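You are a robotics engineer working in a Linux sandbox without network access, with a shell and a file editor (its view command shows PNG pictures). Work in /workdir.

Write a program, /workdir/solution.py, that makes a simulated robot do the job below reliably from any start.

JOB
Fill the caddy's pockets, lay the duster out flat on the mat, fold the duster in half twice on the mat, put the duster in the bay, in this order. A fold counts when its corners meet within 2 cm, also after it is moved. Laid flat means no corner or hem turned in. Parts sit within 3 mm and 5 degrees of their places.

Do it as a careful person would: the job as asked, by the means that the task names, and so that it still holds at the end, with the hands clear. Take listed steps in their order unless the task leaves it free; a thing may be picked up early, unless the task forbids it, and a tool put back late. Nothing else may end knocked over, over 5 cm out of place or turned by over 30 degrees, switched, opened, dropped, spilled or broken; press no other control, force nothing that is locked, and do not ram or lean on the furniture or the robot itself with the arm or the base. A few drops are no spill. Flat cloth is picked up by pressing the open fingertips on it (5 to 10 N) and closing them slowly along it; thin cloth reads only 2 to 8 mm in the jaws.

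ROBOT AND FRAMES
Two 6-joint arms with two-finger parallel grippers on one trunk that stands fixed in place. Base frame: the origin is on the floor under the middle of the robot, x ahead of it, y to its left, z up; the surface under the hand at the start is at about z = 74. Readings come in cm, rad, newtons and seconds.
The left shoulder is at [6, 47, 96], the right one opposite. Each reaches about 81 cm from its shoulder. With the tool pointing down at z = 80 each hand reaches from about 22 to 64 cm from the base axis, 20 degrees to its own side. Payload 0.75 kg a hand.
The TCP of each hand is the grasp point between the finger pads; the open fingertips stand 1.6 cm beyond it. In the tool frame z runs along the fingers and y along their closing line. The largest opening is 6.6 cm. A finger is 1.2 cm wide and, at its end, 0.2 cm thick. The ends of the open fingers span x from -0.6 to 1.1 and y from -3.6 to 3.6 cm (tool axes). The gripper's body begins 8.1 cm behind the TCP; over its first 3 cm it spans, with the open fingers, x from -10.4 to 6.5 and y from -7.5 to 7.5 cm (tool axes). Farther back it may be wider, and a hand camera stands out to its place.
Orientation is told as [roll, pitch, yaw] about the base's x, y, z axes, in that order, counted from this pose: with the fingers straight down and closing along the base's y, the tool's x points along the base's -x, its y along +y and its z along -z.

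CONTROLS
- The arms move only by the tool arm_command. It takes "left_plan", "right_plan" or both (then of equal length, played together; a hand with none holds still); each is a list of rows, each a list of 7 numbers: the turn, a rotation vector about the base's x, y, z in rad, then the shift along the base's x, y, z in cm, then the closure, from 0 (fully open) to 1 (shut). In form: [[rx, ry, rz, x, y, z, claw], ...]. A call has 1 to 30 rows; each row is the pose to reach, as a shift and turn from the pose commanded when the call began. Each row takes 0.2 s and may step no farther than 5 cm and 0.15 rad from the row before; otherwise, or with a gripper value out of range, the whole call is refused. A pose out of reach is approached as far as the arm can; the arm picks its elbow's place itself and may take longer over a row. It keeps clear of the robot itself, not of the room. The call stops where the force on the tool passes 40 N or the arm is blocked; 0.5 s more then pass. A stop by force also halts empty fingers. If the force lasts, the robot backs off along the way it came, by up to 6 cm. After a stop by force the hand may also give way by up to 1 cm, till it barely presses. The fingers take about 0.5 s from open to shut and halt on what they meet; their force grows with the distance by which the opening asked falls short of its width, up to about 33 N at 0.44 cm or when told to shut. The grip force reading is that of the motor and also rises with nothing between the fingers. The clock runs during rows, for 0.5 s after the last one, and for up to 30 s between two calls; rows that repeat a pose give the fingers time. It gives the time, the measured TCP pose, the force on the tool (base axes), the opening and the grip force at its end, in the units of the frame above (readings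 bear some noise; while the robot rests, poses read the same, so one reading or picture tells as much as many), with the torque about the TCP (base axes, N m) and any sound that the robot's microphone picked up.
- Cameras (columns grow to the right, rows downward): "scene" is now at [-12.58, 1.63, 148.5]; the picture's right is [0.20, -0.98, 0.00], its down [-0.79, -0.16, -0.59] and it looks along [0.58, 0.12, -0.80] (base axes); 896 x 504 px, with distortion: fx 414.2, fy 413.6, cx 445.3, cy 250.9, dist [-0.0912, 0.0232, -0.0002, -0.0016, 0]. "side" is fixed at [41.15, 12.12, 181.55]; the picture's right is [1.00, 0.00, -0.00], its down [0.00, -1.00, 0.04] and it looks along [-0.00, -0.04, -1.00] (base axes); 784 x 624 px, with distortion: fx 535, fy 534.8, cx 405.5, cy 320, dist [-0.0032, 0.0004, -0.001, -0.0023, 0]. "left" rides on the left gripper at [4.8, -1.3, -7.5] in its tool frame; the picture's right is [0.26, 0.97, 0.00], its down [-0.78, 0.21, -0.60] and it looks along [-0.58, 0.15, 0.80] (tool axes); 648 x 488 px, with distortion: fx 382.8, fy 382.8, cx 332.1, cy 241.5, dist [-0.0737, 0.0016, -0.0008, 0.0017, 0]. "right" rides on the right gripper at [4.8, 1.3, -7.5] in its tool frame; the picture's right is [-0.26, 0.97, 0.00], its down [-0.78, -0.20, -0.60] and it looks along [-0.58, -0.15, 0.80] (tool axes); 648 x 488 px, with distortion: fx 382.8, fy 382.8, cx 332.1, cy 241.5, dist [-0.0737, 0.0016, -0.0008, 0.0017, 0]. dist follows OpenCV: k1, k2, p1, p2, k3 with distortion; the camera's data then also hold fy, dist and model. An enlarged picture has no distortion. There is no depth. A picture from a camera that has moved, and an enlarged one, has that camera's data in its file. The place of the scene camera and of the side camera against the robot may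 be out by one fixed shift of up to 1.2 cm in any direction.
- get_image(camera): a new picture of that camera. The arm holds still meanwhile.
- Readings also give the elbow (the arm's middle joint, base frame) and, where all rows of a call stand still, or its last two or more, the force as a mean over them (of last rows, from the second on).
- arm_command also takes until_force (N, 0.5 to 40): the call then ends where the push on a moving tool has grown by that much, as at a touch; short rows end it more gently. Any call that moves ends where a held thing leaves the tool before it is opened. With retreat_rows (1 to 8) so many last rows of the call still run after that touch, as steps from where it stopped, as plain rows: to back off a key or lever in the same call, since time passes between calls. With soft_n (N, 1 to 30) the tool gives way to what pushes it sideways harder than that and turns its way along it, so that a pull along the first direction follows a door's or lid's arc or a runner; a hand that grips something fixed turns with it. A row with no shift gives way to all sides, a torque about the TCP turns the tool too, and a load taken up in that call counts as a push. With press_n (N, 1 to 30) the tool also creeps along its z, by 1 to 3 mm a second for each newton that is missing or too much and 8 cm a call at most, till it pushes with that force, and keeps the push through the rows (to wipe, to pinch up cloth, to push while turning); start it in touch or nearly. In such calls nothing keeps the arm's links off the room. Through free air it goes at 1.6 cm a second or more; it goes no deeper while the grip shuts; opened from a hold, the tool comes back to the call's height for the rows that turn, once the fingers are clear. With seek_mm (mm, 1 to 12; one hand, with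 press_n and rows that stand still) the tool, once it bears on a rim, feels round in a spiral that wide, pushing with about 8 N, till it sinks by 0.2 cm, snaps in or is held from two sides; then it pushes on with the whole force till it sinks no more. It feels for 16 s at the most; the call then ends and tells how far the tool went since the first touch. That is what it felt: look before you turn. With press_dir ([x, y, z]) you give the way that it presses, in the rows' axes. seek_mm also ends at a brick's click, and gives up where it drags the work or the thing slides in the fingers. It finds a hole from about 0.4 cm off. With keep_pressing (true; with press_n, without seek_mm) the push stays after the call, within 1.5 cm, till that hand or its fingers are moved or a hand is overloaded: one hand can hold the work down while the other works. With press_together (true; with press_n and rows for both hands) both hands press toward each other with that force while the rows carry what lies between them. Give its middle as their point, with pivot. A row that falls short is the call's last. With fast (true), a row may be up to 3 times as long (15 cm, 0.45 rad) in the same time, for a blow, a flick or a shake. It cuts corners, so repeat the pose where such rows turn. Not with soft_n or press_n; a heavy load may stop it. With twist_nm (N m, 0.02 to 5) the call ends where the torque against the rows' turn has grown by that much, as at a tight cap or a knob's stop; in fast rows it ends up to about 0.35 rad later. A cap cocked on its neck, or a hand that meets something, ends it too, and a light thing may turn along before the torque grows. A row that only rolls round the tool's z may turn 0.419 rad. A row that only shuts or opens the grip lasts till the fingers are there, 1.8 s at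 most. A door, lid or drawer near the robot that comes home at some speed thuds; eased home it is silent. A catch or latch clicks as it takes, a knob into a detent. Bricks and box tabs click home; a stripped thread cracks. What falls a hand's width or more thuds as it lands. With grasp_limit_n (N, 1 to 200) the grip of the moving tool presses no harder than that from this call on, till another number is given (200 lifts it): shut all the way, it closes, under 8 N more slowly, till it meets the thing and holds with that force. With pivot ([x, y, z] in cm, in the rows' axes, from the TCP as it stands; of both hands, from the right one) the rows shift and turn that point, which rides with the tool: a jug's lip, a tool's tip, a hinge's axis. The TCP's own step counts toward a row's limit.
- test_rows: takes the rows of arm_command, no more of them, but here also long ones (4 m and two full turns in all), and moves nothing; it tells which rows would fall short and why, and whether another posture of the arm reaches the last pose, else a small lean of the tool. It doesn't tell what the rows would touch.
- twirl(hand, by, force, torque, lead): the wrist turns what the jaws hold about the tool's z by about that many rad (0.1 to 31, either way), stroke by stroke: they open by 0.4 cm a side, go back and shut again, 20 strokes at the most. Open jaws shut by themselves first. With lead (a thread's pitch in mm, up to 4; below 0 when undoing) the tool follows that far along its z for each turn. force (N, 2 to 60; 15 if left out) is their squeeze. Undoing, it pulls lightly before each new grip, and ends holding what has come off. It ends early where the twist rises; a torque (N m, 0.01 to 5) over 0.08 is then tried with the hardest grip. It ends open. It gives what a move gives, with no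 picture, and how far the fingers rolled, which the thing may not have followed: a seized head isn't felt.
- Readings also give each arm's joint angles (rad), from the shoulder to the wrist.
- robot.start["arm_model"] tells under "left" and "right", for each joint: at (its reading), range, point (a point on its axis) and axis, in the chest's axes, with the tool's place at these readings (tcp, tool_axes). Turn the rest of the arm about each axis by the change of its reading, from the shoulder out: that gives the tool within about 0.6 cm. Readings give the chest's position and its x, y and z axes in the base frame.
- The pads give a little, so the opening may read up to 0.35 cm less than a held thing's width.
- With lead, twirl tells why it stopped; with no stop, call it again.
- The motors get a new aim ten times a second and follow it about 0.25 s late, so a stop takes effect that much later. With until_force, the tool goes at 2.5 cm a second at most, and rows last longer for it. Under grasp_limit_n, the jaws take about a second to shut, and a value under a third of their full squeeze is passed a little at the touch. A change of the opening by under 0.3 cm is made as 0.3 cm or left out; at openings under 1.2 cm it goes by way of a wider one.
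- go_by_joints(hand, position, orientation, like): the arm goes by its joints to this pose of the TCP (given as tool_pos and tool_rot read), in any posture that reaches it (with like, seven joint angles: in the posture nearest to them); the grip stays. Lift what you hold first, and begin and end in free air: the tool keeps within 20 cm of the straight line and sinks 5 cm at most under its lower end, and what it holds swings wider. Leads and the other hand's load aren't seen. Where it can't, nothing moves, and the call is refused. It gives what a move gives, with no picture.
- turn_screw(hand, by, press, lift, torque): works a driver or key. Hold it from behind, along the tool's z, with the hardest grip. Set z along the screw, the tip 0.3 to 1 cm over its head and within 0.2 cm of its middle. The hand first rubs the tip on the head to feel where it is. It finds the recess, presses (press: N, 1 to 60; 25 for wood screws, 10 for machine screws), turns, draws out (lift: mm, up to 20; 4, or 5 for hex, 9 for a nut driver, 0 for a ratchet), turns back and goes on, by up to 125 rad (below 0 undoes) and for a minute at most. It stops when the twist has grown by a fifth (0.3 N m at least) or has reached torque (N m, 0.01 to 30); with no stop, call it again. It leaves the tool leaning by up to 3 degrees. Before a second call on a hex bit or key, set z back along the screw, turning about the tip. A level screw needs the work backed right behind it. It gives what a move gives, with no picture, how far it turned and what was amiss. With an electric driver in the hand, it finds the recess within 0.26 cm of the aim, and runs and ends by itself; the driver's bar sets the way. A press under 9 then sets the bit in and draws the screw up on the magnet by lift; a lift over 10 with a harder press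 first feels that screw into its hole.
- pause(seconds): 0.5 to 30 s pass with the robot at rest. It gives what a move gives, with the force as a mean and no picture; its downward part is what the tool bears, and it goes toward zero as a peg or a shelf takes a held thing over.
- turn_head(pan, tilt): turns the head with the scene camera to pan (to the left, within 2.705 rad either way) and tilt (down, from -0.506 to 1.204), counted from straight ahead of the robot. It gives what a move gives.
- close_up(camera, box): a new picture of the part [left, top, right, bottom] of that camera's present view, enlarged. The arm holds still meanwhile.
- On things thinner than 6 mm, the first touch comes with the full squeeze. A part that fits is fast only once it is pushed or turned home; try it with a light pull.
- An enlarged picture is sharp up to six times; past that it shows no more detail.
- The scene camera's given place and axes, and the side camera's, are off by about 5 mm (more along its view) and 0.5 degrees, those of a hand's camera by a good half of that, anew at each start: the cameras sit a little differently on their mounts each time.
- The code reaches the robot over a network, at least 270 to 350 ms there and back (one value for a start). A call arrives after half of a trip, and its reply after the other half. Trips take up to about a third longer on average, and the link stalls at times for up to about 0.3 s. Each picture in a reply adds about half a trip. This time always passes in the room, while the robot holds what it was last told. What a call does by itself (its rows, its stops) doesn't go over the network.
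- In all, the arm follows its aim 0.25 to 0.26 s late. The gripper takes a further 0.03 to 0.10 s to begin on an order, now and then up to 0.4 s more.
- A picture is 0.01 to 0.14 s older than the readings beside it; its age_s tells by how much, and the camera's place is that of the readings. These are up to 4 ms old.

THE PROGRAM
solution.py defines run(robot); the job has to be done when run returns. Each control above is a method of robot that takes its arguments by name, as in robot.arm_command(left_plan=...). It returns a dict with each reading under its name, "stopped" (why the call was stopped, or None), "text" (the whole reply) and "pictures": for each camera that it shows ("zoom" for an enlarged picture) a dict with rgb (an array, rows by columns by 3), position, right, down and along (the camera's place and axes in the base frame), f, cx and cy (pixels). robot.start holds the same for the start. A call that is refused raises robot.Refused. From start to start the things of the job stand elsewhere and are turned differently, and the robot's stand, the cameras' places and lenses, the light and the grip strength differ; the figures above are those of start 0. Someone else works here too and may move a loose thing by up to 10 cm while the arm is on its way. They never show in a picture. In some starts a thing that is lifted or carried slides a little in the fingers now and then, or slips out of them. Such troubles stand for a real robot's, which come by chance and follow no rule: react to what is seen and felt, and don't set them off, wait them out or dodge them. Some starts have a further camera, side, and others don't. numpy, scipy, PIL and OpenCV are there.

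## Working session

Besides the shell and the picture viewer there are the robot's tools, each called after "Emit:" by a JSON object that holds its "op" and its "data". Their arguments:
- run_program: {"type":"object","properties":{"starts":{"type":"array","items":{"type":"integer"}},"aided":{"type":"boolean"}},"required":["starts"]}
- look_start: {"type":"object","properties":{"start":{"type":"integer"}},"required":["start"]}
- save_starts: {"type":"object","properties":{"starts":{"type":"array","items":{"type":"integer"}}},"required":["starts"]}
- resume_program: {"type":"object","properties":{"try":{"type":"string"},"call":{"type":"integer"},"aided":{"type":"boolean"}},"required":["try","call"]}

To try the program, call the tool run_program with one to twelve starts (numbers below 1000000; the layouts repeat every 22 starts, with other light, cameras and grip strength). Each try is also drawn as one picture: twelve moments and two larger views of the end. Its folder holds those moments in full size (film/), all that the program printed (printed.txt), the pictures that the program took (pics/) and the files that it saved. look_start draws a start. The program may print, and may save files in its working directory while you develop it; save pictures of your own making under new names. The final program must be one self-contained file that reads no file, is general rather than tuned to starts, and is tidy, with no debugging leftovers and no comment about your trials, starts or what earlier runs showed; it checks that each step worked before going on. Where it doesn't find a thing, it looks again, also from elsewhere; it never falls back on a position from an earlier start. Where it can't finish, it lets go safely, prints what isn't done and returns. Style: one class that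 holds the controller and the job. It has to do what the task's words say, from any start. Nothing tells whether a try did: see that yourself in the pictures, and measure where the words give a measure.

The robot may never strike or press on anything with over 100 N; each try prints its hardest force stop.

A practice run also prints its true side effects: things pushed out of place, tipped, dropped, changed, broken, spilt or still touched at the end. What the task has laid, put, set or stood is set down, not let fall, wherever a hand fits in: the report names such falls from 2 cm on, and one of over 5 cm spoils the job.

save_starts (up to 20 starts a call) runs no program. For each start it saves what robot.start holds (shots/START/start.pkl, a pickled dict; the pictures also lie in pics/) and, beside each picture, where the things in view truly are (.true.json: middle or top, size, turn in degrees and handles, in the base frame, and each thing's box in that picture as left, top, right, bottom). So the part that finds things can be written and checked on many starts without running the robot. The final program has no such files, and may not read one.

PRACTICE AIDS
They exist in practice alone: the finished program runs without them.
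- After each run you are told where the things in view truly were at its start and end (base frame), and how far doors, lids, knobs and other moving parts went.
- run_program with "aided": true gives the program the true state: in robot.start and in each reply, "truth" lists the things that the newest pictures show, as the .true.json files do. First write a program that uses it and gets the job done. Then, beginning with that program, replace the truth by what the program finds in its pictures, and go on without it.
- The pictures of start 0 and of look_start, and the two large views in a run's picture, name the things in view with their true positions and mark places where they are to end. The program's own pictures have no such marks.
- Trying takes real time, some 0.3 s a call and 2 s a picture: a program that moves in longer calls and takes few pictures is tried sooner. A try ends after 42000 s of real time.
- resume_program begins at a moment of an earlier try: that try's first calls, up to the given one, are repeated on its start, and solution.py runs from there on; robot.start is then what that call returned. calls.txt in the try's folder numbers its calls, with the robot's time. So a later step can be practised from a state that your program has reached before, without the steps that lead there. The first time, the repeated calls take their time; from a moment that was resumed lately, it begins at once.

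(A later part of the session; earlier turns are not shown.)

```bash
cd /workdir; cut -c1-190 runs/080_start9/log.txt | sed -n '125,175p'; echo ...; cut -c1-190 runs/080_start9/log.txt | tail -14; cut -c1-170 runs/080_start7/log.txt | grep -E "SURVEY|MOVE|picked|put " | sed -n '24,75p'; cat runs/080_start7/printed.txt | tail -5
```

```text
[147|p38|t280|r693]   down l [37.24 22.03 76.1 ] o=0.23
[150|p38|t287|r727] PASS trail
[151|p39|t287|r729] LOOK 0.47 at [ 1.95 12.42] [19.6  15.43 18.95 39.26] 30 [2.84 0.9  0.9  3.4 ] 1.99 0.65 true 0.44 top 4.3 [17.2, 16.7, 21.6, 17.3, 6.8, 34.2]
[151|p39|t287|r729] pair (np.float64(0.43), np.float64(-1.0))
[154|p39|t296|r762]   at l e=[ 0.11 -0.11  0.03] lean=40 F=2.9 r e=[-0.04 -0.1  -0.02] lean=40 F=2.5
[157|p39|t308|r834]   up l [38.92 20.54 75.83] o=0.4 g=32.0 r [37.42  0.77 74.88] o=0.19 g=31.7
[160|p39|t315|r884]   width 22.2
[164|p39|t323|r946]   down l [34.11 10.91 75.3 ] o=0.34 r [ 34.51 -10.92  75.37] o=0.19
[167|p39|t331|r987] PASS rough
[168|p40|t331|r989] LOOK 0.57 at [2.03 5.59] [19.55 25.6  20.8  21.62] -0 [0.84 0.57 0.68 0.3 ] 2.71 0.18 true 0.58 top 3.2 [24.4, 16.9, 24.4, 12.0, 24.4, 31.6]
[168|p40|t331|r990] pair (np.float64(0.54), np.float64(1.0))
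[171|p40|t341|r1022]   at l e=[ 0.26 -0.02  0.19] lean=40 F=2.9 r e=[-0.16  0.01 -0.1 ] lean=40 F=2.5
[173|p40|t356|r1149]   up l [47.51  7.89 75.12] o=0.23 g=31.8 r [ 48.71 -10.12  75.19] o=0.23 g=31.8
[175|p40|t361|r1186]   width 19.7
[179|p40|t369|r1236]   down l [50.77  9.08 75.16] o=0.23 r [50.81 -9.53 75.07] o=0.23
[182|p40|t377|r1267] PASS rough
[183|p41|t377|r1270] LOOK 0.89 at [3.03 7.7 ] [28.76 27.83 29.94 23.96] -1 [0.91 1.38 0.82 0.44] 2.69 0.15 true 0.88 top 2.7 [28.0, 29.5, 28.9, 21.1, 36.1, 39.5]
[186|p41|t385|r1286]   at l e=[0.09 0.13 0.02] lean=-1 F=1.2 r e=[-0.04 -0.1  -0.05] lean=-1 F=1.5
[188|p41|t390|r1327]   up l [30.14 12.77 75.5 ] o=0.21 g=31.6 r [28.79 -6.14 74.91] o=0.23 g=32.2
[190|p41|t395|r1368]   width 19.8
[194|p41|t403|r1436]   down l [56.2   8.99 75.01] o=0.21 r [55.92 -9.03 75.27] o=0.23
[198|p41|t412|r1479] PASS turn
[199|p42|t412|r1480] LOOK 0.84 at [8.85 7.87] [22.48 29.24 26.55 30.04] -4 [2.23 0.11 0.36 0.38] 1.97 0.13 true 0.8 top 2.6 [29.1, 21.5, 28.5, 18.7, 36.7, 33.4]
[202|p42|t420|r1494]   at l e=[-0.09  0.1   0.01] lean=-1 F=1.0 r e=[ 0.11 -0.15 -0.04] lean=-1 F=1.0
[205|p42|t427|r1533]   up l [37.72 12.5  75.64] o=0.21 g=31.6 r [36.64 -7.06 74.72] o=0.0 g=25.1
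[208|p42|t432|r1553]   at r e=[-0.07 -0.15 -0.04] lean=-1 F=1.7
[210|p42|t436|r1577]   up r [37.23 -6.41 74.44] o=0.23 g=32.4
[212|p42|t441|r1604]   width 20.0
[216|p42|t449|r1649]   down l [29.23  5.26 75.7 ] o=0.21 r [ 28.72 -12.6   76.05] o=0.23
[221|p42|t460|r1692] PASS hem
[222|p43|t460|r1694] LOOK 0.99 at [0.21 0.51] [29.51 29.17 29.01 29.66] -4 [0.56 0.29 1.2  0.51] 1.46 0.04 true 0.98 top 1.7 [28.9, 27.7, 29.4, 29.3, 41.6, 39.9]
[225|p43|t468|r1708]   at r e=[-0.1   0.08  0.04] lean=-1 F=2.3
[227|p43|t472|r1724]   up r [ 25.51 -17.6   76.52] o=0.19 g=31.2
[233|p43|t487|r1775] PASS bend
[234|p44|t487|r1776] LOOK 1.01 at [-0.48 -0.34] [29.08 29.9  29.84 29.11] -2 [0.54 0.31 0.87 0.33] 0.58 0.03 true 0.99 top 1.0 [29.2, 28.9, 29.2, 29.0, 41.5, 40.8]
[234|p44|t487|r1776] FOLD1 B
[237|p44|t495|r1793]   at l e=[ 0.04  0.12 -0.12] lean=16 F=4.0 r e=[-0.22 -0.01 -0.04] lean=16 F=3.2
[239|p44|t501|r1826]   up l [39.42  6.62 75.39] o=0.23 g=32.6 r [ 38.02 -18.97  75.48] o=0.21 g=31.8
[247|p45|t518|r1915] LOOK 0.52 at [-0.41  2.16] [15.1  29.94 15.27 29.31] -0 [0.44 0.42 0.23 0.55] 0.32 0.03 true 0.53 top 0.9 [29.2, 0.3, 29.2, 0.3, 29.3, 29.1]
[247|p45|t518|r1915] ERR fold1 [-0.3  0.1 -0.1] [-0.3  0.1 -0.1] top 0.9
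[247|p45|t518|r1915]   strip 0.3 (False, True)
[247|p45|t518|r1915] swivel [39.27 -3.84] [41.   -2.65] 1.0
[250|p45|t526|r1924]   at r e=[0.03 0.05 0.07] lean=0 F=1.7
[253|p46|t534|r1945] LOOK 0.52 at [2.42 4.47] [15.25 29.78 15.16 28.86] 34 [0.48 0.34 0.37 0.56] 0.39 0.04 true 0.51 top 1.0 [28.5, 0.3, 28.4, 0.3, 28.7, 28.2]
[253|p46|t534|r1945] ERR turned max 28.7 top 1.0 [-0.3  0.1] [ 15.42 -23.65] [ 15.72 -23.65]
[253|p46|t534|r1945] swivel [42.1  -1.53] [41.   -2.65] 1.0
[256|p46|t542|r1955]   at r e=[ 0.02 -0.15 -0.1 ] lean=0 F=0.2
[259|p47|t549|r1980] LOOK 0.51 at [2.14 4.45] [29.83 15.11 28.86 14.8 ] -18 [0.96 0.43 0.17 0.12] 0.65 0.08 true 0.51 top 1.1 [29.1, 0.4, 29.0, 0.3, 29.3, 28.8]
[259|p47|t549|r1980] ERR turned max 29.3 top 1.1 [-0.3 -0.1] [27.17 -9.59] [27.47 -9.4 ]
[259|p47|t549|r1980] swivel [41.81 -1.55] [41.   -2.65] 0.36065000175627704
[262|p47|t557|r1989]   at r e=[0.12 0.21 0.31] lean=0 F=2.0
...
[1620|p89|t2408|r6420]   down l [48.88 12.52 89.12] o=0.0 r [ 43.74 -13.17  84.91] o=0.0
[1626|p89|t2416|r6432] PASS rough
[1627|p90|t2416|r6434] LOOK 0.60 at [3.75 2.66] [16.15 35.95 22.51 30.7 ] -25 [2.46 0.73 5.9  0.14] 3.16 0.61 true 0.58 top 3.5 [24.8, 18.7, 20.3, 14.2, 6.1, 39.0]
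[1627|p90|t2416|r6434] pair (np.float64(0.75), np.float64(1.0))
[1633|p90|t2425|r6450]   at l e=[-5.81  4.53 14.84] lean=13 F=2.6 r e=[-1.54  0.73 11.56] lean=-1 F=0.7
[1639|p90|t2432|r6466]   up l [48.67 12.67 88.24] o=0.0 g=22.4 r [ 44.04 -13.11  85.96] o=0.0 g=22.3
[1645|p90|t2439|r6482]   at l e=[-5.29  5.4  13.56] lean=13 F=-4.1 r e=[-0.95 -0.32 11.17] lean=-1 F=0.6
[1651|p90|t2447|r6498]   up l [48.68 12.61 89.41] o=0.0 g=25.5 r [ 44.37 -13.12  85.43] o=0.0 g=24.8
[1657|p90|t2454|r6510]   at l e=[-4.43  5.98 14.64] lean=13 F=1.6 r e=[-0.46 -1.23 10.59] lean=-1 F=1.7
[1663|p90|t2461|r6524]   up l [48.7  12.7  88.72] o=0.0 g=25.3 r [ 44.47 -13.18  84.49] o=0.0 g=25.1
[1663|p90|t2461|r6524] MISSED
[1663|p90|t2461|r6524]   down l [48.7  12.7  88.72] o=0.0 r [ 44.47 -13.18  84.49] o=0.0
[1669|p90|t2469|r6536] PASS rough
[1669|p90|t2469|r6536] END
[70|p24|t173|r345] MOVE push switch right seat cost 2.9 lean 53 w 2.5 [ 70.95 -15.64] [ 36.77 -40.81]
[72|p25|t180|r354]   picked False None 4.65 true [ 70.7  -15.85] foot 0.0 yaw -120.0 tilt 0
[78|p27|t195|r378] SURVEY Suuuuuu [ 49.63 -38.46]
[78|p27|t195|r378] MOVE push switch right seat cost 2.9 lean 53 w 2.5 [ 70.92 -15.66] [ 36.77 -40.81]
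[80|p28|t202|r389]   picked False None 4.84 true [ 70.7  -15.85] foot 0.0 yaw -120.0 tilt 0
[86|p30|t217|r413] SURVEY Suuuuuu [ 49.63 -38.46]
[86|p30|t217|r413] MOVE push switch right seat cost 2.9 lean 53 w 2.5 [ 70.94 -15.65] [ 36.77 -40.81]
[88|p31|t223|r422]   picked False None 4.65 true [ 70.7  -15.85] foot 0.0 yaw -120.0 tilt 0
[94|p33|t239|r444] SURVEY Suuuuuu [ 49.63 -38.46]
[94|p33|t239|r445] MOVE push switch right seat cost 2.9 lean 53 w 2.5 [ 70.92 -15.63] [ 36.77 -40.81]
[96|p34|t245|r454]   picked False None 4.65 true [ 70.7  -15.85] foot 0.0 yaw -120.0 tilt 0
[102|p36|t261|r478] SURVEY Suuuuuu [ 49.63 -38.46]
[102|p36|t261|r479] MOVE push switch right seat cost 2.9 lean 53 w 2.5 [ 70.95 -15.62] [ 36.77 -40.81]
[104|p37|t267|r491]   picked False None 4.65 true [ 70.7  -15.85] foot 0.0 yaw -120.0 tilt 0
[110|p39|t283|r520] SURVEY Suuuuuu [ 49.63 -38.46]
[110|p39|t283|r521] MOVE push switch right seat cost 2.9 lean 53 w 2.5 [ 70.9  -15.66] [ 36.77 -40.81]
[112|p40|t289|r534]   picked False None 4.69 true [ 70.7  -15.85] foot 0.0 yaw -120.0 tilt 0
[118|p42|t304|r565] SURVEY Suuuuuu [ 49.63 -38.46]
[118|p42|t304|r566] MOVE push switch right seat cost 2.9 lean 53 w 2.5 [ 70.92 -15.67] [ 36.77 -40.81]
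[120|p43|t310|r581]   picked False None 4.69 true [ 70.7  -15.85] foot 0.0 yaw -120.0 tilt 0
[126|p45|t328|r613] SURVEY Suuuuuu [ 49.63 -38.46]
[126|p45|t328|r614] MOVE push switch right seat cost 2.9 lean 53 w 2.5 [ 70.92 -15.63] [ 36.77 -40.81]
[128|p46|t334|r624]   picked False None 4.69 true [ 70.7  -15.85] foot 0.0 yaw -120.0 tilt 0
[134|p48|t350|r654] SURVEY Suuuuuu [ 49.63 -38.46]
[134|p48|t350|r654] MOVE push switch right seat cost 2.9 lean 53 w 2.5 [ 70.89 -15.65] [ 36.77 -40.81]
[136|p49|t356|r668]   picked False None 4.69 true [ 70.7  -15.85] foot 0.0 yaw -120.0 tilt 0
[142|p51|t372|r705] SURVEY Suuuuuu [ 49.63 -38.46]
[142|p51|t372|r705] MOVE push switch right seat cost 2.9 lean 53 w 2.5 [ 70.92 -15.64] [ 36.77 -40.81]
[144|p52|t378|r721]   picked False None 4.84 true [ 70.7  -15.85] foot 0.0 yaw -120.0 tilt 0
[150|p54|t394|r755] SURVEY Suuuuuu [ 49.63 -38.46]
[150|p54|t394|r756] MOVE push switch right seat cost 2.9 lean 53 w 2.5 [ 70.92 -15.64] [ 36.77 -40.81]
[152|p55|t400|r770]   picked False None 4.71 true [ 70.7  -15.85] foot 0.0 yaw -120.0 tilt 0
[158|p57|t415|r801] SURVEY Suuuuuu [ 49.63 -38.46]
[158|p57|t415|r801] MOVE push switch right seat cost 2.9 lean 53 w 2.5 [ 70.94 -15.63] [ 36.77 -40.81]
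[160|p58|t421|r813]   picked False None 4.71 true [ 70.7  -15.85] foot 0.0 yaw -120.0 tilt 0
[166|p60|t437|r842] SURVEY Suuuuuu [ 49.63 -38.46]
[166|p60|t437|r842] MOVE push switch right seat cost 2.9 lean 53 w 2.5 [ 70.9  -15.63] [ 36.77 -40.81]
[168|p61|t443|r854]   picked False None 4.71 true [ 70.7  -15.85] foot 0.0 yaw -120.0 tilt 0
[174|p63|t459|r885] SURVEY Suuuuuu [ 49.63 -38.46]
[174|p63|t459|r885] MOVE push switch right seat cost 2.9 lean 53 w 2.5 [ 70.93 -15.63] [ 36.77 -40.81]
[176|p64|t465|r897]   picked False None 4.71 true [ 70.7  -15.85] foot 0.0 yaw -120.0 tilt 0
[182|p66|t481|r932] SURVEY Suuuuuu [ 49.63 -38.46]
[182|p66|t481|r933] MOVE push switch right seat cost 2.9 lean 53 w 2.5 [ 70.9  -15.67] [ 36.77 -40.81]
[184|p67|t487|r945]   picked False None 4.71 true [ 70.7  -15.85] foot 0.0 yaw -120.0 tilt 0
[190|p69|t503|r975] SURVEY Suuuuuu [ 49.63 -38.46]
[190|p69|t503|r976] MOVE push switch right seat cost 2.9 lean 53 w 2.5 [ 70.89 -15.65] [ 36.77 -40.81]
[192|p70|t509|r991]   picked False None 4.65 true [ 70.7  -15.85] foot 0.0 yaw -120.0 tilt 0
[198|p72|t525|r1026] SURVEY Suuuuuu [ 49.63 -38.46]
[198|p72|t525|r1026] MOVE push switch right seat cost 2.9 lean 53 w 2.5 [ 70.94 -15.61] [ 36.77 -40.81]
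[200|p73|t531|r1043]   picked False None 4.86 true [ 70.7  -15.85] foot 0.0 yaw -120.0 tilt 0
[206|p75|t546|r1077] SURVEY Suuuuuu [ 49.63 -38.46]
[206|p75|t546|r1078] MOVE push switch right seat cost 2.9 lean 53 w 2.5 [ 70.92 -15.64] [ 36.77 -40.81]
```

```bash
cd /workdir; grep -n "e=\[" runs/080_start9/log.txt | awk '{print}' | grep -nE "e=\[[^]]*[0-9]{2}\.[0-9]" | head -3 | cut -c1-200; grep -n -i "stop" runs/080_start9/log.txt | head -8 | cut -c1-260; grep -c -i stop runs/080_start*/log.txt; cat dev/u1.py; cat dev/build.py
```

```text
19:219:[371|p60|t848|r3576]   at l e=[ 9.23  3.84 26.35] lean=13 F=-2.0 r e=[-15.45 -37.48  26.84] lean=-1 F=2.6
20:221:[383|p60|t862|r3602]   at l e=[ 9.52  4.62 25.52] lean=13 F=-4.4 r e=[-14.55 -36.35  26.82] lean=-1 F=2.5
21:223:[395|p60|t877|r3628]   at l e=[ 9.65  5.56 27.25] lean=13 F=1.4 r e=[-13.5  -35.48  26.59] lean=-1 F=2.2
runs/080_start0/log.txt:2
runs/080_start1/log.txt:0
runs/080_start10/log.txt:1
runs/080_start13/log.txt:3
runs/080_start14/log.txt:2
runs/080_start16/log.txt:1
runs/080_start3/log.txt:3
runs/080_start5/log.txt:1
runs/080_start6/log.txt:0
runs/080_start7/log.txt:1
runs/080_start8/log.txt:3
runs/080_start9/log.txt:0
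from pa import *
import traceback
seen_strip=job.is_strip; job.is_strip=lambda sh: sh.ok
LAY={'A':CaddyJob.lay_path,'B':((18,12,.25),(10.5,10,.4),(3,1.5,.3),(0,1.2,.2))}
class U(P3):
    limit=6500; k1=0; k2=0; plan={}; far=None; done=False
    def has_time(s): return time.time()-s.t0<s.limit
    def corners(s): return s.to_table(s.truth['duster']['own_corners'])
    def spread_of(s): C=s.corners(); return norm(C[:,None]-C[None]).max()
    def err1(s,tag):
        C=s.corners(); E=[C[b]-C[a] for a,b in zip(s.far,s.near)]; s.log[-1]['err']=(tag,s.far,s.near); s.dump(); s.note('ERR',tag,*E,'top %.1f'%(s.truth['duster']['top_z']-74)); return max(map(norm,E))
    def err4(s,tag):
        "layers bottom to top, from the bottom one"
        C=s.corners(); o=C[s.order[0]]; s.log[-1]['err']=(tag,s.far,s.near); s.log[-1]['order']=s.order; s.dump()
        s.note('ERR',tag,'max %.1f'%s.spread_of(),'top %.1f'%(s.truth['duster']['top_z']-74),*[(C[k]-o)[:2] for k in s.order[1:]])
    def pic(s,tag,c,h=0.):
        s.tag='probe '+tag; s.scene(np.vstack([box(c,15,0.),box(c,11,h+1)])); s.err4(tag); s.tag=None
    def mid(s): return (s.tip(L)+s.tip(R_))[:2]/2
    def pinch(s,poses,*a,**k):
        ok=super().pinch(poses,*a,**k)
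        if not ok: s.note('MISSED')
        return ok
    def open_further(s,d,passes): k=super().open_further(d,passes); s.note('PASS',k); return k
    def draw_along(s,h,spot,shift,*a):
        ok=super().draw_along(h,spot,shift,*a); s.note('PASS',h,spot-s.mat.centre,shift,'draw' if ok else 'nodraw'); return ok
    def fold_lengthwise(s,poses):
        v='AB'[s.k1%2]; s.k1+=1; s.lay_path=LAY[v]; s.note('FOLD1',v); C=s.corners(); o=np.argsort(-C[:,0]); s.far=sorted(o[:2],key=lambda k:-C[k,1]); s.near=sorted(o[2:],key=lambda k:-C[k,1])
        a,b=(1,0) if s.mat_hand()==L else (0,1); s.order=[s.far[a],s.near[a],s.near[b],s.far[b]]
        super().fold_lengthwise(poses); s.pending='fold1'
    pending=None
    def see_shape(s):
        sh=super().see_shape(); tag,s.pending=s.pending,None
        if tag=='fold1':
            e=s.err1(tag); s.note('  strip %.1f'%e,sh and (seen_strip(sh),s.is_on_mat(sh)))
            if sh: sh.ok=e<2.1 and has_shape(sh,CLOTH/2,CLOTH,2.2)
        elif tag: s.err4(tag)
        if tag=='fold2':
            s.note('  packet',sh and (is_packet(sh),s.is_on_mat(sh))); s.on_mat=s.spread_of()
            if s.spread_of()<7: s.hand_look(sh.centre,tag)
            if s.spread_of()>3 and is_packet(sh): s.note('  REJECTED by truth'); sh.stray=9
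        return sh
    def hand_look(s,c,tag):
        h=s.mat_hand(); s.move(h,*s.viewpoint(h,c,(-13.5,3*SIDE[h],33)),FULL_GAP,speed=22,rest=3); s.tag='pkh '+tag; e=find_duster(s.glance(h),square(c,13),.4); s.tag=None; s.err4('hand'); s.park(h)
        if e: s.note('  hand',e.shape.sides,e.shape.blunt,'%.2f %.2f'%(e.shape.stray,e.shape.skew))
    def swivel(s,*a): s.note('swivel',*a); super().swivel(*a); s.pending='turned'
    def grip_across(s,sh):
        s.note('FOLD2',s.ridge_bias); ok=super().grip_across(sh); s.note('  GRIP',ok,[s.opening(h) for h in SIDE]); s.pending='nogrip'
        if ok: s.pic('held',s.mid())
        return ok
    def hang_between(s,hold,c,z,**k):
        super().hang_between(hold,c,z,**k)
        if hold.width<14 and z<16: s.pic('hang',c,12.); s.note('   H',s.tip(R_)[2]-s.corners()[s.order,2],'width %.1f'%hold.width)
    def fold_across(s): super().fold_across(); s.pending='fold2'
    def scoop(s,p):
        ok=super().scoop(p); s.note('SCOOP',ok); s.pic('scoop',p.centre); s.pending='after scoop'; return ok
    def see_in_bay(s):
        s.tag='bay'; d=super().see_in_bay(); s.tag=None; s.err4('bay')
        if d: s.note('  bay',d.shape.sides,d.shape.blunt,'%.2f %.2f'%(d.shape.stray,d.shape.skew),is_packet(d.shape),d.centre-s.bay_centre(),'%.0f'%np.degrees(d.shape.yaw),'over %.1f'%(np.abs((d.outline-s.bay_centre())@s.caddy[1][:2,:2])-BAY_HALF).max(),'true',np.array(s.truth['duster']['centre'][:2])-s.truth['bay']['top'][:2] if 'bay' in s.truth else '')
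        return d
    def cycle(s):
        for bad in range(3):
            try:
                for p in iter(s.fold_twice,None):
                    ok=s.stow(p); s.pic('end',s.bay_centre()); s.note('RESULT',ok,'mat %.1f bay %.1f'%(s.on_mat,s.spread_of()))
                break
            except Exception:
                traceback.print_exc(file=s.out); s.out.flush(); s.travel({h:[(None,None,4.)] for h in SIDE}); s.park(*SIDE)
        s.note('END')
STARTS=[0,1,3,5,6,7,8,9,10,13,14,16]
def main(j):
    k=STARTS.index(int(start_no())); j.k1=k%2; j.k2=k//2%2
    setup(j); j.note('PARTS',j.fill_caddy()); j.cycle()
def test(j):
    j.restore('/workdir/runs/052_start9/s227.pkl'); j.n=0; j.log=[]
    for k in('first_force','hem_along','limit','fold_bias'): vars(j).pop(k,None)
    j.limit=900; j.cycle()
import glob
src=''.join(open(f).read() for f in sorted(glob.glob('/workdir/src/[a-z]_*.py')))
open('/workdir/dev/job.py','w').write(src)
```

```bash
cd /workdir; for s in 0 1 3 5 6 8 9 10 13 14 16; do echo "== $s"; grep -E "PASS|FOLD1|strip |FOLD2|packet|STOW|stow|END|MISSED" runs/080_start$s/log.txt | head -70 | sed -E 's/^\[[0-9]+\|p[0-9]+\|t([0-9]+)\|r[0-9]+\] +/\1:/' | sed -E 's/PASS //' | cut -c1-38 | tr '\n' ' ' | cut -c1-900; echo; done
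```

```text
== 0
398:trail 452:rough 490:turn 527:rough 557:bend 572:left [0.86 1.46] [5.02 8.54] draw 572:FOLD1 A 616:strip 4.7 (False, True) 656:rough 688:bend 727:turn 770:trail 812:rough 860:rough 908:rough 959:rough 997:turn 1012:left [-4.04 -2.5 ] [ 5.81 12.5 ]  1012:FOLD1 B 1052:strip 2.8 (True, True) 1096:rough 1153:rough 1197:rough 1212:left [-5.59 -2.11] [ 3.24 12.11]  1212:FOLD1 A 1247:strip 1.7 (True, True) 1278:FOLD2 A 1366:packet (True, True) 1489:trail 1489:END 

== 1
331:trail 392:rough 437:rough 477:rough 532:rough 573:rough 608:turn 658:hem 697:hem 736:turn 787:hem 804:right [  5.32 -13.33] [ 0.56 -1.37 819:left [ 9.09 -9.68] [ 0.91 -0.9 ] d 819:FOLD1 B 853:strip 3.3 (False, True) 907:rough 955:rough 984:bend 999:left [-2.92 -0.09] [ 4.68 10.09] d 1012:left [1.51 9.44] [0.26 0.56] draw 1012:FOLD1 A 1048:strip 2.5 (False, True) 1087:rough 1128:hem 1180:hem 1228:turn 1268:hem 1282:left [ 7.41 -1.81] [2.59 3.58] dr 1282:FOLD1 B 1316:strip 6.8 (False, True) 1350:MISSED 1361:rough 1361:END 

== 3
317:trail 371:rough 426:rough 473:rough 527:hem 569:hem 618:turn 671:hem 689:bend 728:turn 769:hem 811:hem 859:turn 897:rough 935:hem 978:hem 1017:turn 1066:hem 1121:turn 1160:hem 1199:hem 1242:turn 1292:hem 1348:rough 1348:END 

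== 5
356:trail 392:MISSED 402:rough 456:rough 496:turn 534:hem 534:FOLD1 B 568:strip 1.9 (True, True) 614:FOLD2 B 696:packet (True, False) 762:rough 818:rough 861:rough 903:rough 923:bend 961:turn 997:MISSED 1004:trail 1043:MISSED 1060:rough 1096:MISSED 1107:rough 1178:rough 1226:trail 1270:rough 1310:rough 1357:rough 1399:hem 1399:END 

== 6
304:trail 355:rough 395:hem 434:turn 485:hem 527:turn 567:hem 604:hem 642:turn 690:hem 704:left [-1.59  8.95] [0.02 1.05] dra 704:FOLD1 A 744:strip 2.3 (True, True) 785:rough 835:turn 886:rough 931:hem 969:hem 1006:bend 1052:turn 1101:hem 1153:hem 1177:bend 1225:turn 1265:hem 1290:bend 1323:MISSED 1340:rough 1377:turn 1377:END 

== 8
446:trail 499:rough 548:rough 591:rough 630:turn 670:hem 712:hem 750:turn 789:hem 825:turn 862:hem 862:FOLD1 A 904:strip 1.2 (True, True) 935:FOLD2 B 1017:packet (False, True) 1066:rough 1123:rough 1170:rough 1216:rough 1248:trail 1290:rough 1363:rough 1418:rough 1418:END 

== 9
287:trail 331:rough 377:rough 412:turn 460:hem 487:bend 487:FOLD1 B 518:strip 0.3 (False, True) 564:FOLD2 B 697:packet (True, True) 756:rough 798:rough 838:trail 884:MISSED 892:rough 940:MISSED 948:rough 994:MISSED 1002:rough 1048:MISSED 1051:trail 1097:MISSED 1104:rough 1151:MISSED 1159:rough 1206:MISSED 1213:rough 1258:MISSED 1260:trail 1307:MISSED 1315:rough 1361:MISSED 1369:rough 1415:MISSED 1423:rough 1467:MISSED 1470:trail 1516:MISSED 1524:rough 1570:MISSED 1578:rough 1624:MISSED 1632:rough 1678:MISSED 1680:trail 1726:MISSED 1734:rough 1781:MISSED 1789:rough 1834:MISSED 1842:rough 1886:MISSED 1889:trail 1935:MISSED 1943:rough 1987:MISSED 1995:rough 2041:MISSED 2050:rough 2094:MISSED 2096:trail 2143:MISSED 2151:rough 2197:MISSED 2205:rough 2252:MISSED 2260:rough 2305:MISSED 2308:trail 2354:MISSED 

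== 10
294:trail 332:rough 389:rough 429:rough 474:rough 514:turn 557:hem 592:trail 656:rough 700:rough 771:rough 820:hem 863:hem 912:turn 945:trail 995:rough 1046:rough 1074:bend 1126:hem 1126:FOLD1 A 1161:strip 1.4 (False, True) 1201:rough 1220:bend 1260:hem 1280:bend 1319:turn 1319:END 

== 13
270:trail 309:rough 359:rough 394:rough 408:right [-0.61  0.13] [  0.1  -10.13 408:FOLD1 B 445:strip 1.3 (True, True) 476:FOLD2 A 558:packet (True, True) 620:rough 673:rough 702:bend 716:right [ 3.02 -2.85] [ 4.7  -7.15]  716:FOLD1 A 752:strip 1.3 (True, True) 782:FOLD2 B 868:packet (True, True) 907:rough 948:rough 962:right [-2.31  0.06] [  1.79 -10.06 962:FOLD1 B 996:strip 1.6 (True, True) 1027:FOLD2 A 1096:packet (False, True) 1162:rough 1205:rough 1245:hem 1245:FOLD1 A 1280:strip 1.6 (True, True) 1311:FOLD2 B 1389:packet (False, True) 1457:rough 1457:END 

== 14
316:trail 354:rough 408:turn 449:hem 505:rough 542:hem 542:FOLD1 A 578:strip 1.3 (True, True) 610:FOLD2 B 696:packet (False, True) 756:rough 801:rough 835:MISSED 847:rough 892:turn 931:rough 931:FOLD1 B 969:strip 5.2 (False, True) 1023:rough 1023:FOLD1 A 1058:strip 1.3 (True, True) 1090:FOLD2 A 1162:packet (True, True) 1306:rough 1378:rough 1428:rough 1428:END 

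== 16
373:trail 428:rough 467:MISSED 477:rough 536:rough 575:turn 610:hem 656:hem 692:turn 727:hem 766:hem 802:turn 842:hem 882:hem 938:rough 977:hem 977:FOLD1 B 1036:strip 3.2 (False, True) 1075:rough 1089:right [-7.62 -7.91] [-2.38 -2.09] 1089:FOLD1 A 1140:strip 2.8 (False, True) 1177:rough 1218:rough 1255:rough 1287:trail 1354:rough 1354:END 
```

```bash
cd /workdir; sed -n '203,221p' runs/080_start9/log.txt | cut -c1-220; sed -n '350,372p' runs/080_start9/calls.txt | tr '\n' ';'; echo; grep -i stop runs/080_start*/log.txt | cut -c1-330 | head -20; cat dev/pa.py | head -60; ls dev/*.py | tr '\n' ' '; ls runs/080_start9/film | tr '\n' ' '
```

```text
[327|p57|t756|r3095] PASS rough
[328|p58|t756|r3097] LOOK 0.45 at [1.77 6.05] [26.89 15.21 26.51 13.87] 8 [0.33 0.77 0.43 0.49] 1.02 0.08 true 0.42 top 3.4 [19.3, 10.5, 23.7, 1.8, 23.8, 20.0]
[328|p58|t756|r3098] pair (np.float64(0.89), np.float64(-1.0))
[331|p58|t766|r3142]   at l e=[-0.01  0.05 -0.08] lean=-15 F=2.7 r e=[ 0.05 -0.06 -0.02] lean=37 F=2.4
[333|p58|t773|r3204]   up l [51.26  5.93 74.3 ] o=0.29 g=32.3 r [29.4   1.74 74.66] o=0.23 g=32.4
[336|p58|t780|r3261]   width 24.8
[343|p58|t790|r3328]   down l [ 64.37  10.94 101.54] o=0.29 r [ 60.03 -11.6   95.79] o=0.23
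[349|p58|t798|r3365] PASS rough
[350|p59|t798|r3366] LOOK 0.20 at [22.41  9.81] [ 7.63 18.98 11.34 25.52] -2 [1.39 0.1  1.09 0.08] 1.40 0.90 true 0.28 top 5.3 [22.1, 4.4, 21.8, 9.5, 24.2, 21.4]
[350|p59|t798|r3368] pair None
[353|p59|t806|r3390]   at r e=[-0.02  0.04 -0.05] lean=33 F=2.1
[356|p59|t819|r3463]   up r [58.79 -4.39 74.18] o=0.21 g=32.3
[360|p59|t829|r3522]   down r [ 33.35 -12.25  75.95] o=0.21
[364|p59|t838|r3556] PASS trail
[365|p60|t838|r3558] LOOK 0.60 at [3.75 2.68] [16.13 35.99 22.48 30.67] -26 [2.45 0.76 5.89 0.14] 3.16 0.61 true 0.58 top 3.5 [24.8, 18.7, 20.3, 14.2, 6.1, 39.0]
[365|p60|t838|r3559] pair (np.float64(0.82), np.float64(1.0))
[371|p60|t848|r3576]   at l e=[ 9.23  3.84 26.35] lean=13 F=-2.0 r e=[-15.45 -37.48  26.84] lean=-1 F=2.6
[377|p60|t855|r3589]   up l [ 64.5   12.4  101.64] o=0.0 g=22.3 r [ 30.12 -51.   101.77] o=0.0 g=23.8
[383|p60|t862|r3602]   at l e=[ 9.52  4.62 25.52] lean=13 F=-4.4 r e=[-14.55 -36.35  26.82] lean=-1 F=2.5
350 798.3 s close_up;351 803.4 s arm_command;352 805.0 s arm_command;353 806.2 s arm_command;354 814.9 s arm_command;355 816.3 s arm_command;356 818.9 s arm_command;357 823.1 s arm_command;358 825.7 s arm_command;359 828.2 s arm_command;360 829.4 s arm_command;361 830.8 s arm_command;362 832.6 s arm_command;363 836.7 s arm_command;364 838.0 s pause;365 838.2 s close_up;366 841.0 s arm_command;367 842.2 s pause;368 843.8 s arm_command;369 845.2 s pause;370 846.4 s arm_command;371 847.7 s pause;372 848.7 s arm_command;
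runs/080_start0/log.txt:[310|p57|t708|r2359]    STOPPED stopped in row 2 (right hand): the held thing left the tool; the commanded pose is now the measured one
runs/080_start0/log.txt:[470|p67|t1077|r4654]    STOPPED stopped in row 2 (left hand): the held thing left the tool; the commanded pose is now the measured one
runs/080_start10/log.txt:[266|p47|t606|r2384]    STOPPED stopped in row 10 (right hand): the held thing left the tool; the commanded pose is now the measured one
runs/080_start13/log.txt:[172|p39|t347|r1271]    STOPPED stopped in row 5 (right hand): the arm was blocked; the commanded pose is now the measured one
runs/080_start13/log.txt:[285|p53|t633|r2469]    STOPPED stopped in row 3 (right hand): the held thing left the tool; the commanded pose is now the measured one
runs/080_start13/log.txt:[471|p74|t1071|r4813]    STOPPED stopped in row 8 (left hand): the held thing left the tool; the commanded pose is now the measured one
runs/080_start14/log.txt:[279|p47|t654|r2355]    STOPPED stopped in row 7 (right hand): the held thing left the tool; the commanded pose is now the measured one
runs/080_start14/log.txt:[289|p49|t669|r2427]    STOPPED stopped in row 6 (left hand): the held thing left the tool; the commanded pose is now the measured one
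runs/080_start16/log.txt:[166|p43|t343|r857]    STOPPED stopped in row 3 (left hand): the held thing left the tool; the commanded pose is now the measured one
runs/080_start3/log.txt:[139|p37|t293|r662]    STOPPED stopped in row 10 (left hand): the held thing left the tool; the commanded pose is now the measured one
runs/080_start3/log.txt:[244|p42|t550|r2063]    STOPPED stopped in row 1 (right hand): the force on the tool passed its limit at 40 N (the readings are from after the stop); the commanded pose is now the measured one
runs/080_start3/log.txt:[573|p60|t1308|r6320]    STOPPED stopped in row 3 (left hand): the held thing left the tool; the commanded pose is now the measured one
runs/080_start5/log.txt:[418|p64|t942|r4148]    STOPPED stopped in row 2 (left hand): the held thing left the tool; the commanded pose is now the measured one
runs/080_start7/log.txt:[316|p92|t815|r2083]    STOPPED stopped in row 3 (left hand): the held thing left the tool; the commanded pose is now the measured one
runs/080_start8/log.txt:[100|p28|t209|r427]    STOPPED stopped in row 7 (right hand): the held thing left the tool; the commanded pose is now the measured one
runs/080_start8/log.txt:[448|p70|t992|r4017]    STOPPED stopped in row 6 (left hand): the held thing left the tool; the commanded pose is now the measured one
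runs/080_start8/log.txt:[470|p76|t1039|r4383]    STOPPED stopped in row 10 (left hand): the held thing left the tool; the commanded pose is now the measured one
from cl3 import *
TN=dict(zip([p.name for p in PARTS],['small screw pot','spare push switch','spare lock relay','fuse case','pocket torch','pocket line tester','lens cleaner bottle']))
class P3(D3):
    def tr(s,p):
        t=s.truth.get(TN[p.name]); return t and f"true {s.to_table(t['centre'])[:2]} foot {t['foot_top_z'][0]-74:.1f} yaw {t['yaw']} tilt {t['tilt']}"
    def survey(s):
        s.tag='survey'; ok=super().survey(); s.log[-1]['found']=dict(s.found); s.log[-1]['caddy']=s.caddy; s.dump(); s.save(f's{s.n}.pkl')
        s.note('SURVEY',''.join('S' if s.is_seated(p) else '-' if p.name not in s.found else 'u' if s.found[p.name][1][2,2]>.9 else 'F' for p in PARTS),s.caddy and s.caddy[0][:2])
        for p in PARTS:
            t=s.truth.get(TN[p.name])
            if t and (p.name not in s.found or t['tilt']>3 or norm(placed(s.found[p.name],p.height/2*UP)-s.to_table(t['centre']))>.3): s.note('   !!',p.name,s.found.get(p.name,[0])[0],s.tr(p))
        return ok
    def move_part(s,pl):
        s.note('MOVE',pl.part.name,pl.hand,'seat' if pl.rim else 'aside',f'cost {pl.cost:.1f} lean {np.degrees(np.arcsin(-pl.grip[1][2,0])):.0f} w {pl.width}',s.found[pl.part.name][0][:2],pl.target[0][:2]); s.tag='pick '+pl.part.name; super().move_part(pl)
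    def pick(s,pl):
        h=super().pick(pl); s.note('  picked',h,pl.held and pl.held[0]-undone(pl.grip)[0],s.opening(pl.hand),s.tr(pl.part)); s.tag='put '+pl.part.name; return h
    def check_hold(s,pl,v):
        held=pl.held; h=super().check_hold(pl,v); s.log[-1].update(held=held,held2=pl.held,caddy=s.caddy,hand=pl.hand); s.dump(); return h
    def put(s,pl,*a):
        ok=super().put(pl,*a); s.note('  put',ok,s.opening(pl.hand)); return ok
    def recognise(s,v,h):
        old=set(s.found); super().recognise(v,h)
        if s.log[-1]['cam']!='scene': s.note('  handlook',set(s.found)-old)
dev/all.py dev/b_044.py dev/build.py dev/byv.py dev/cl.py dev/cl2.py dev/cl3.py dev/corner.py dev/crep.py dev/dbg.py dev/ear.py dev/f1tab.py dev/f_044.py dev/f_052.py dev/f_078.py dev/f_089.py dev/f_old.py dev/fake.py dev/full.py dev/job.py dev/job_050.py dev/job_052.py dev/last.py dev/lib.py dev/mk.py dev/multi.py dev/pa.py dev/pick.py dev/ps.py dev/pv.py dev/q1.py dev/q10.py dev/q11.py dev/q2.py dev/q3.py dev/q4.py dev/q5.py dev/q6.py dev/q7.py dev/q8.py dev/q9.py dev/r1.py dev/r10.py dev/r2.py dev/r3.py dev/r4.py dev/r5.py dev/r6.py dev/r7.py dev/r8.py dev/r9.py dev/rep.py dev/sel.py dev/sf.py dev/sheet.py dev/st2.py dev/states.py dev/t1.py dev/t10.py dev/t11.py dev/t12.py dev/t13.py dev/t14.py dev/t15.py dev/t16.py dev/t17.py dev/t18.py dev/t19.py dev/t2.py dev/t20.py dev/t21.py dev/t22.py dev/t23.py dev/t24.py dev/t25.py dev/t26.py dev/t27.py dev/t28.py dev/t29.py dev/t3.py dev/t30.py dev/t31.py dev/t32.py dev/t4.py dev/t5.py dev/t6.py dev/t7.py dev/t8.py dev/t9.py dev/tipdata.py dev/u1.py dev/v1.py dev/v2.py dev/vis0.py dev/w1.py dev/w2.py dev/w3.py dev/w4.py dev/w5.py dev/w6.py dev/w7.py dev/w8.py dev/w9.py dev/x1.py dev/x2.py dev/x3.py dev/x4.py dev/y1.py dev/z1.py dev/z2.py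 dev/z3.py dev/z4.py 00_0s.png 01_47s.png 02_134s.png 03_224s.png 04_356s.png 05_554s.png 06_862s.png 07_1061s.png 08_1304s.png 09_1603s.png 10_2186s.png 11_2469s.png 
```

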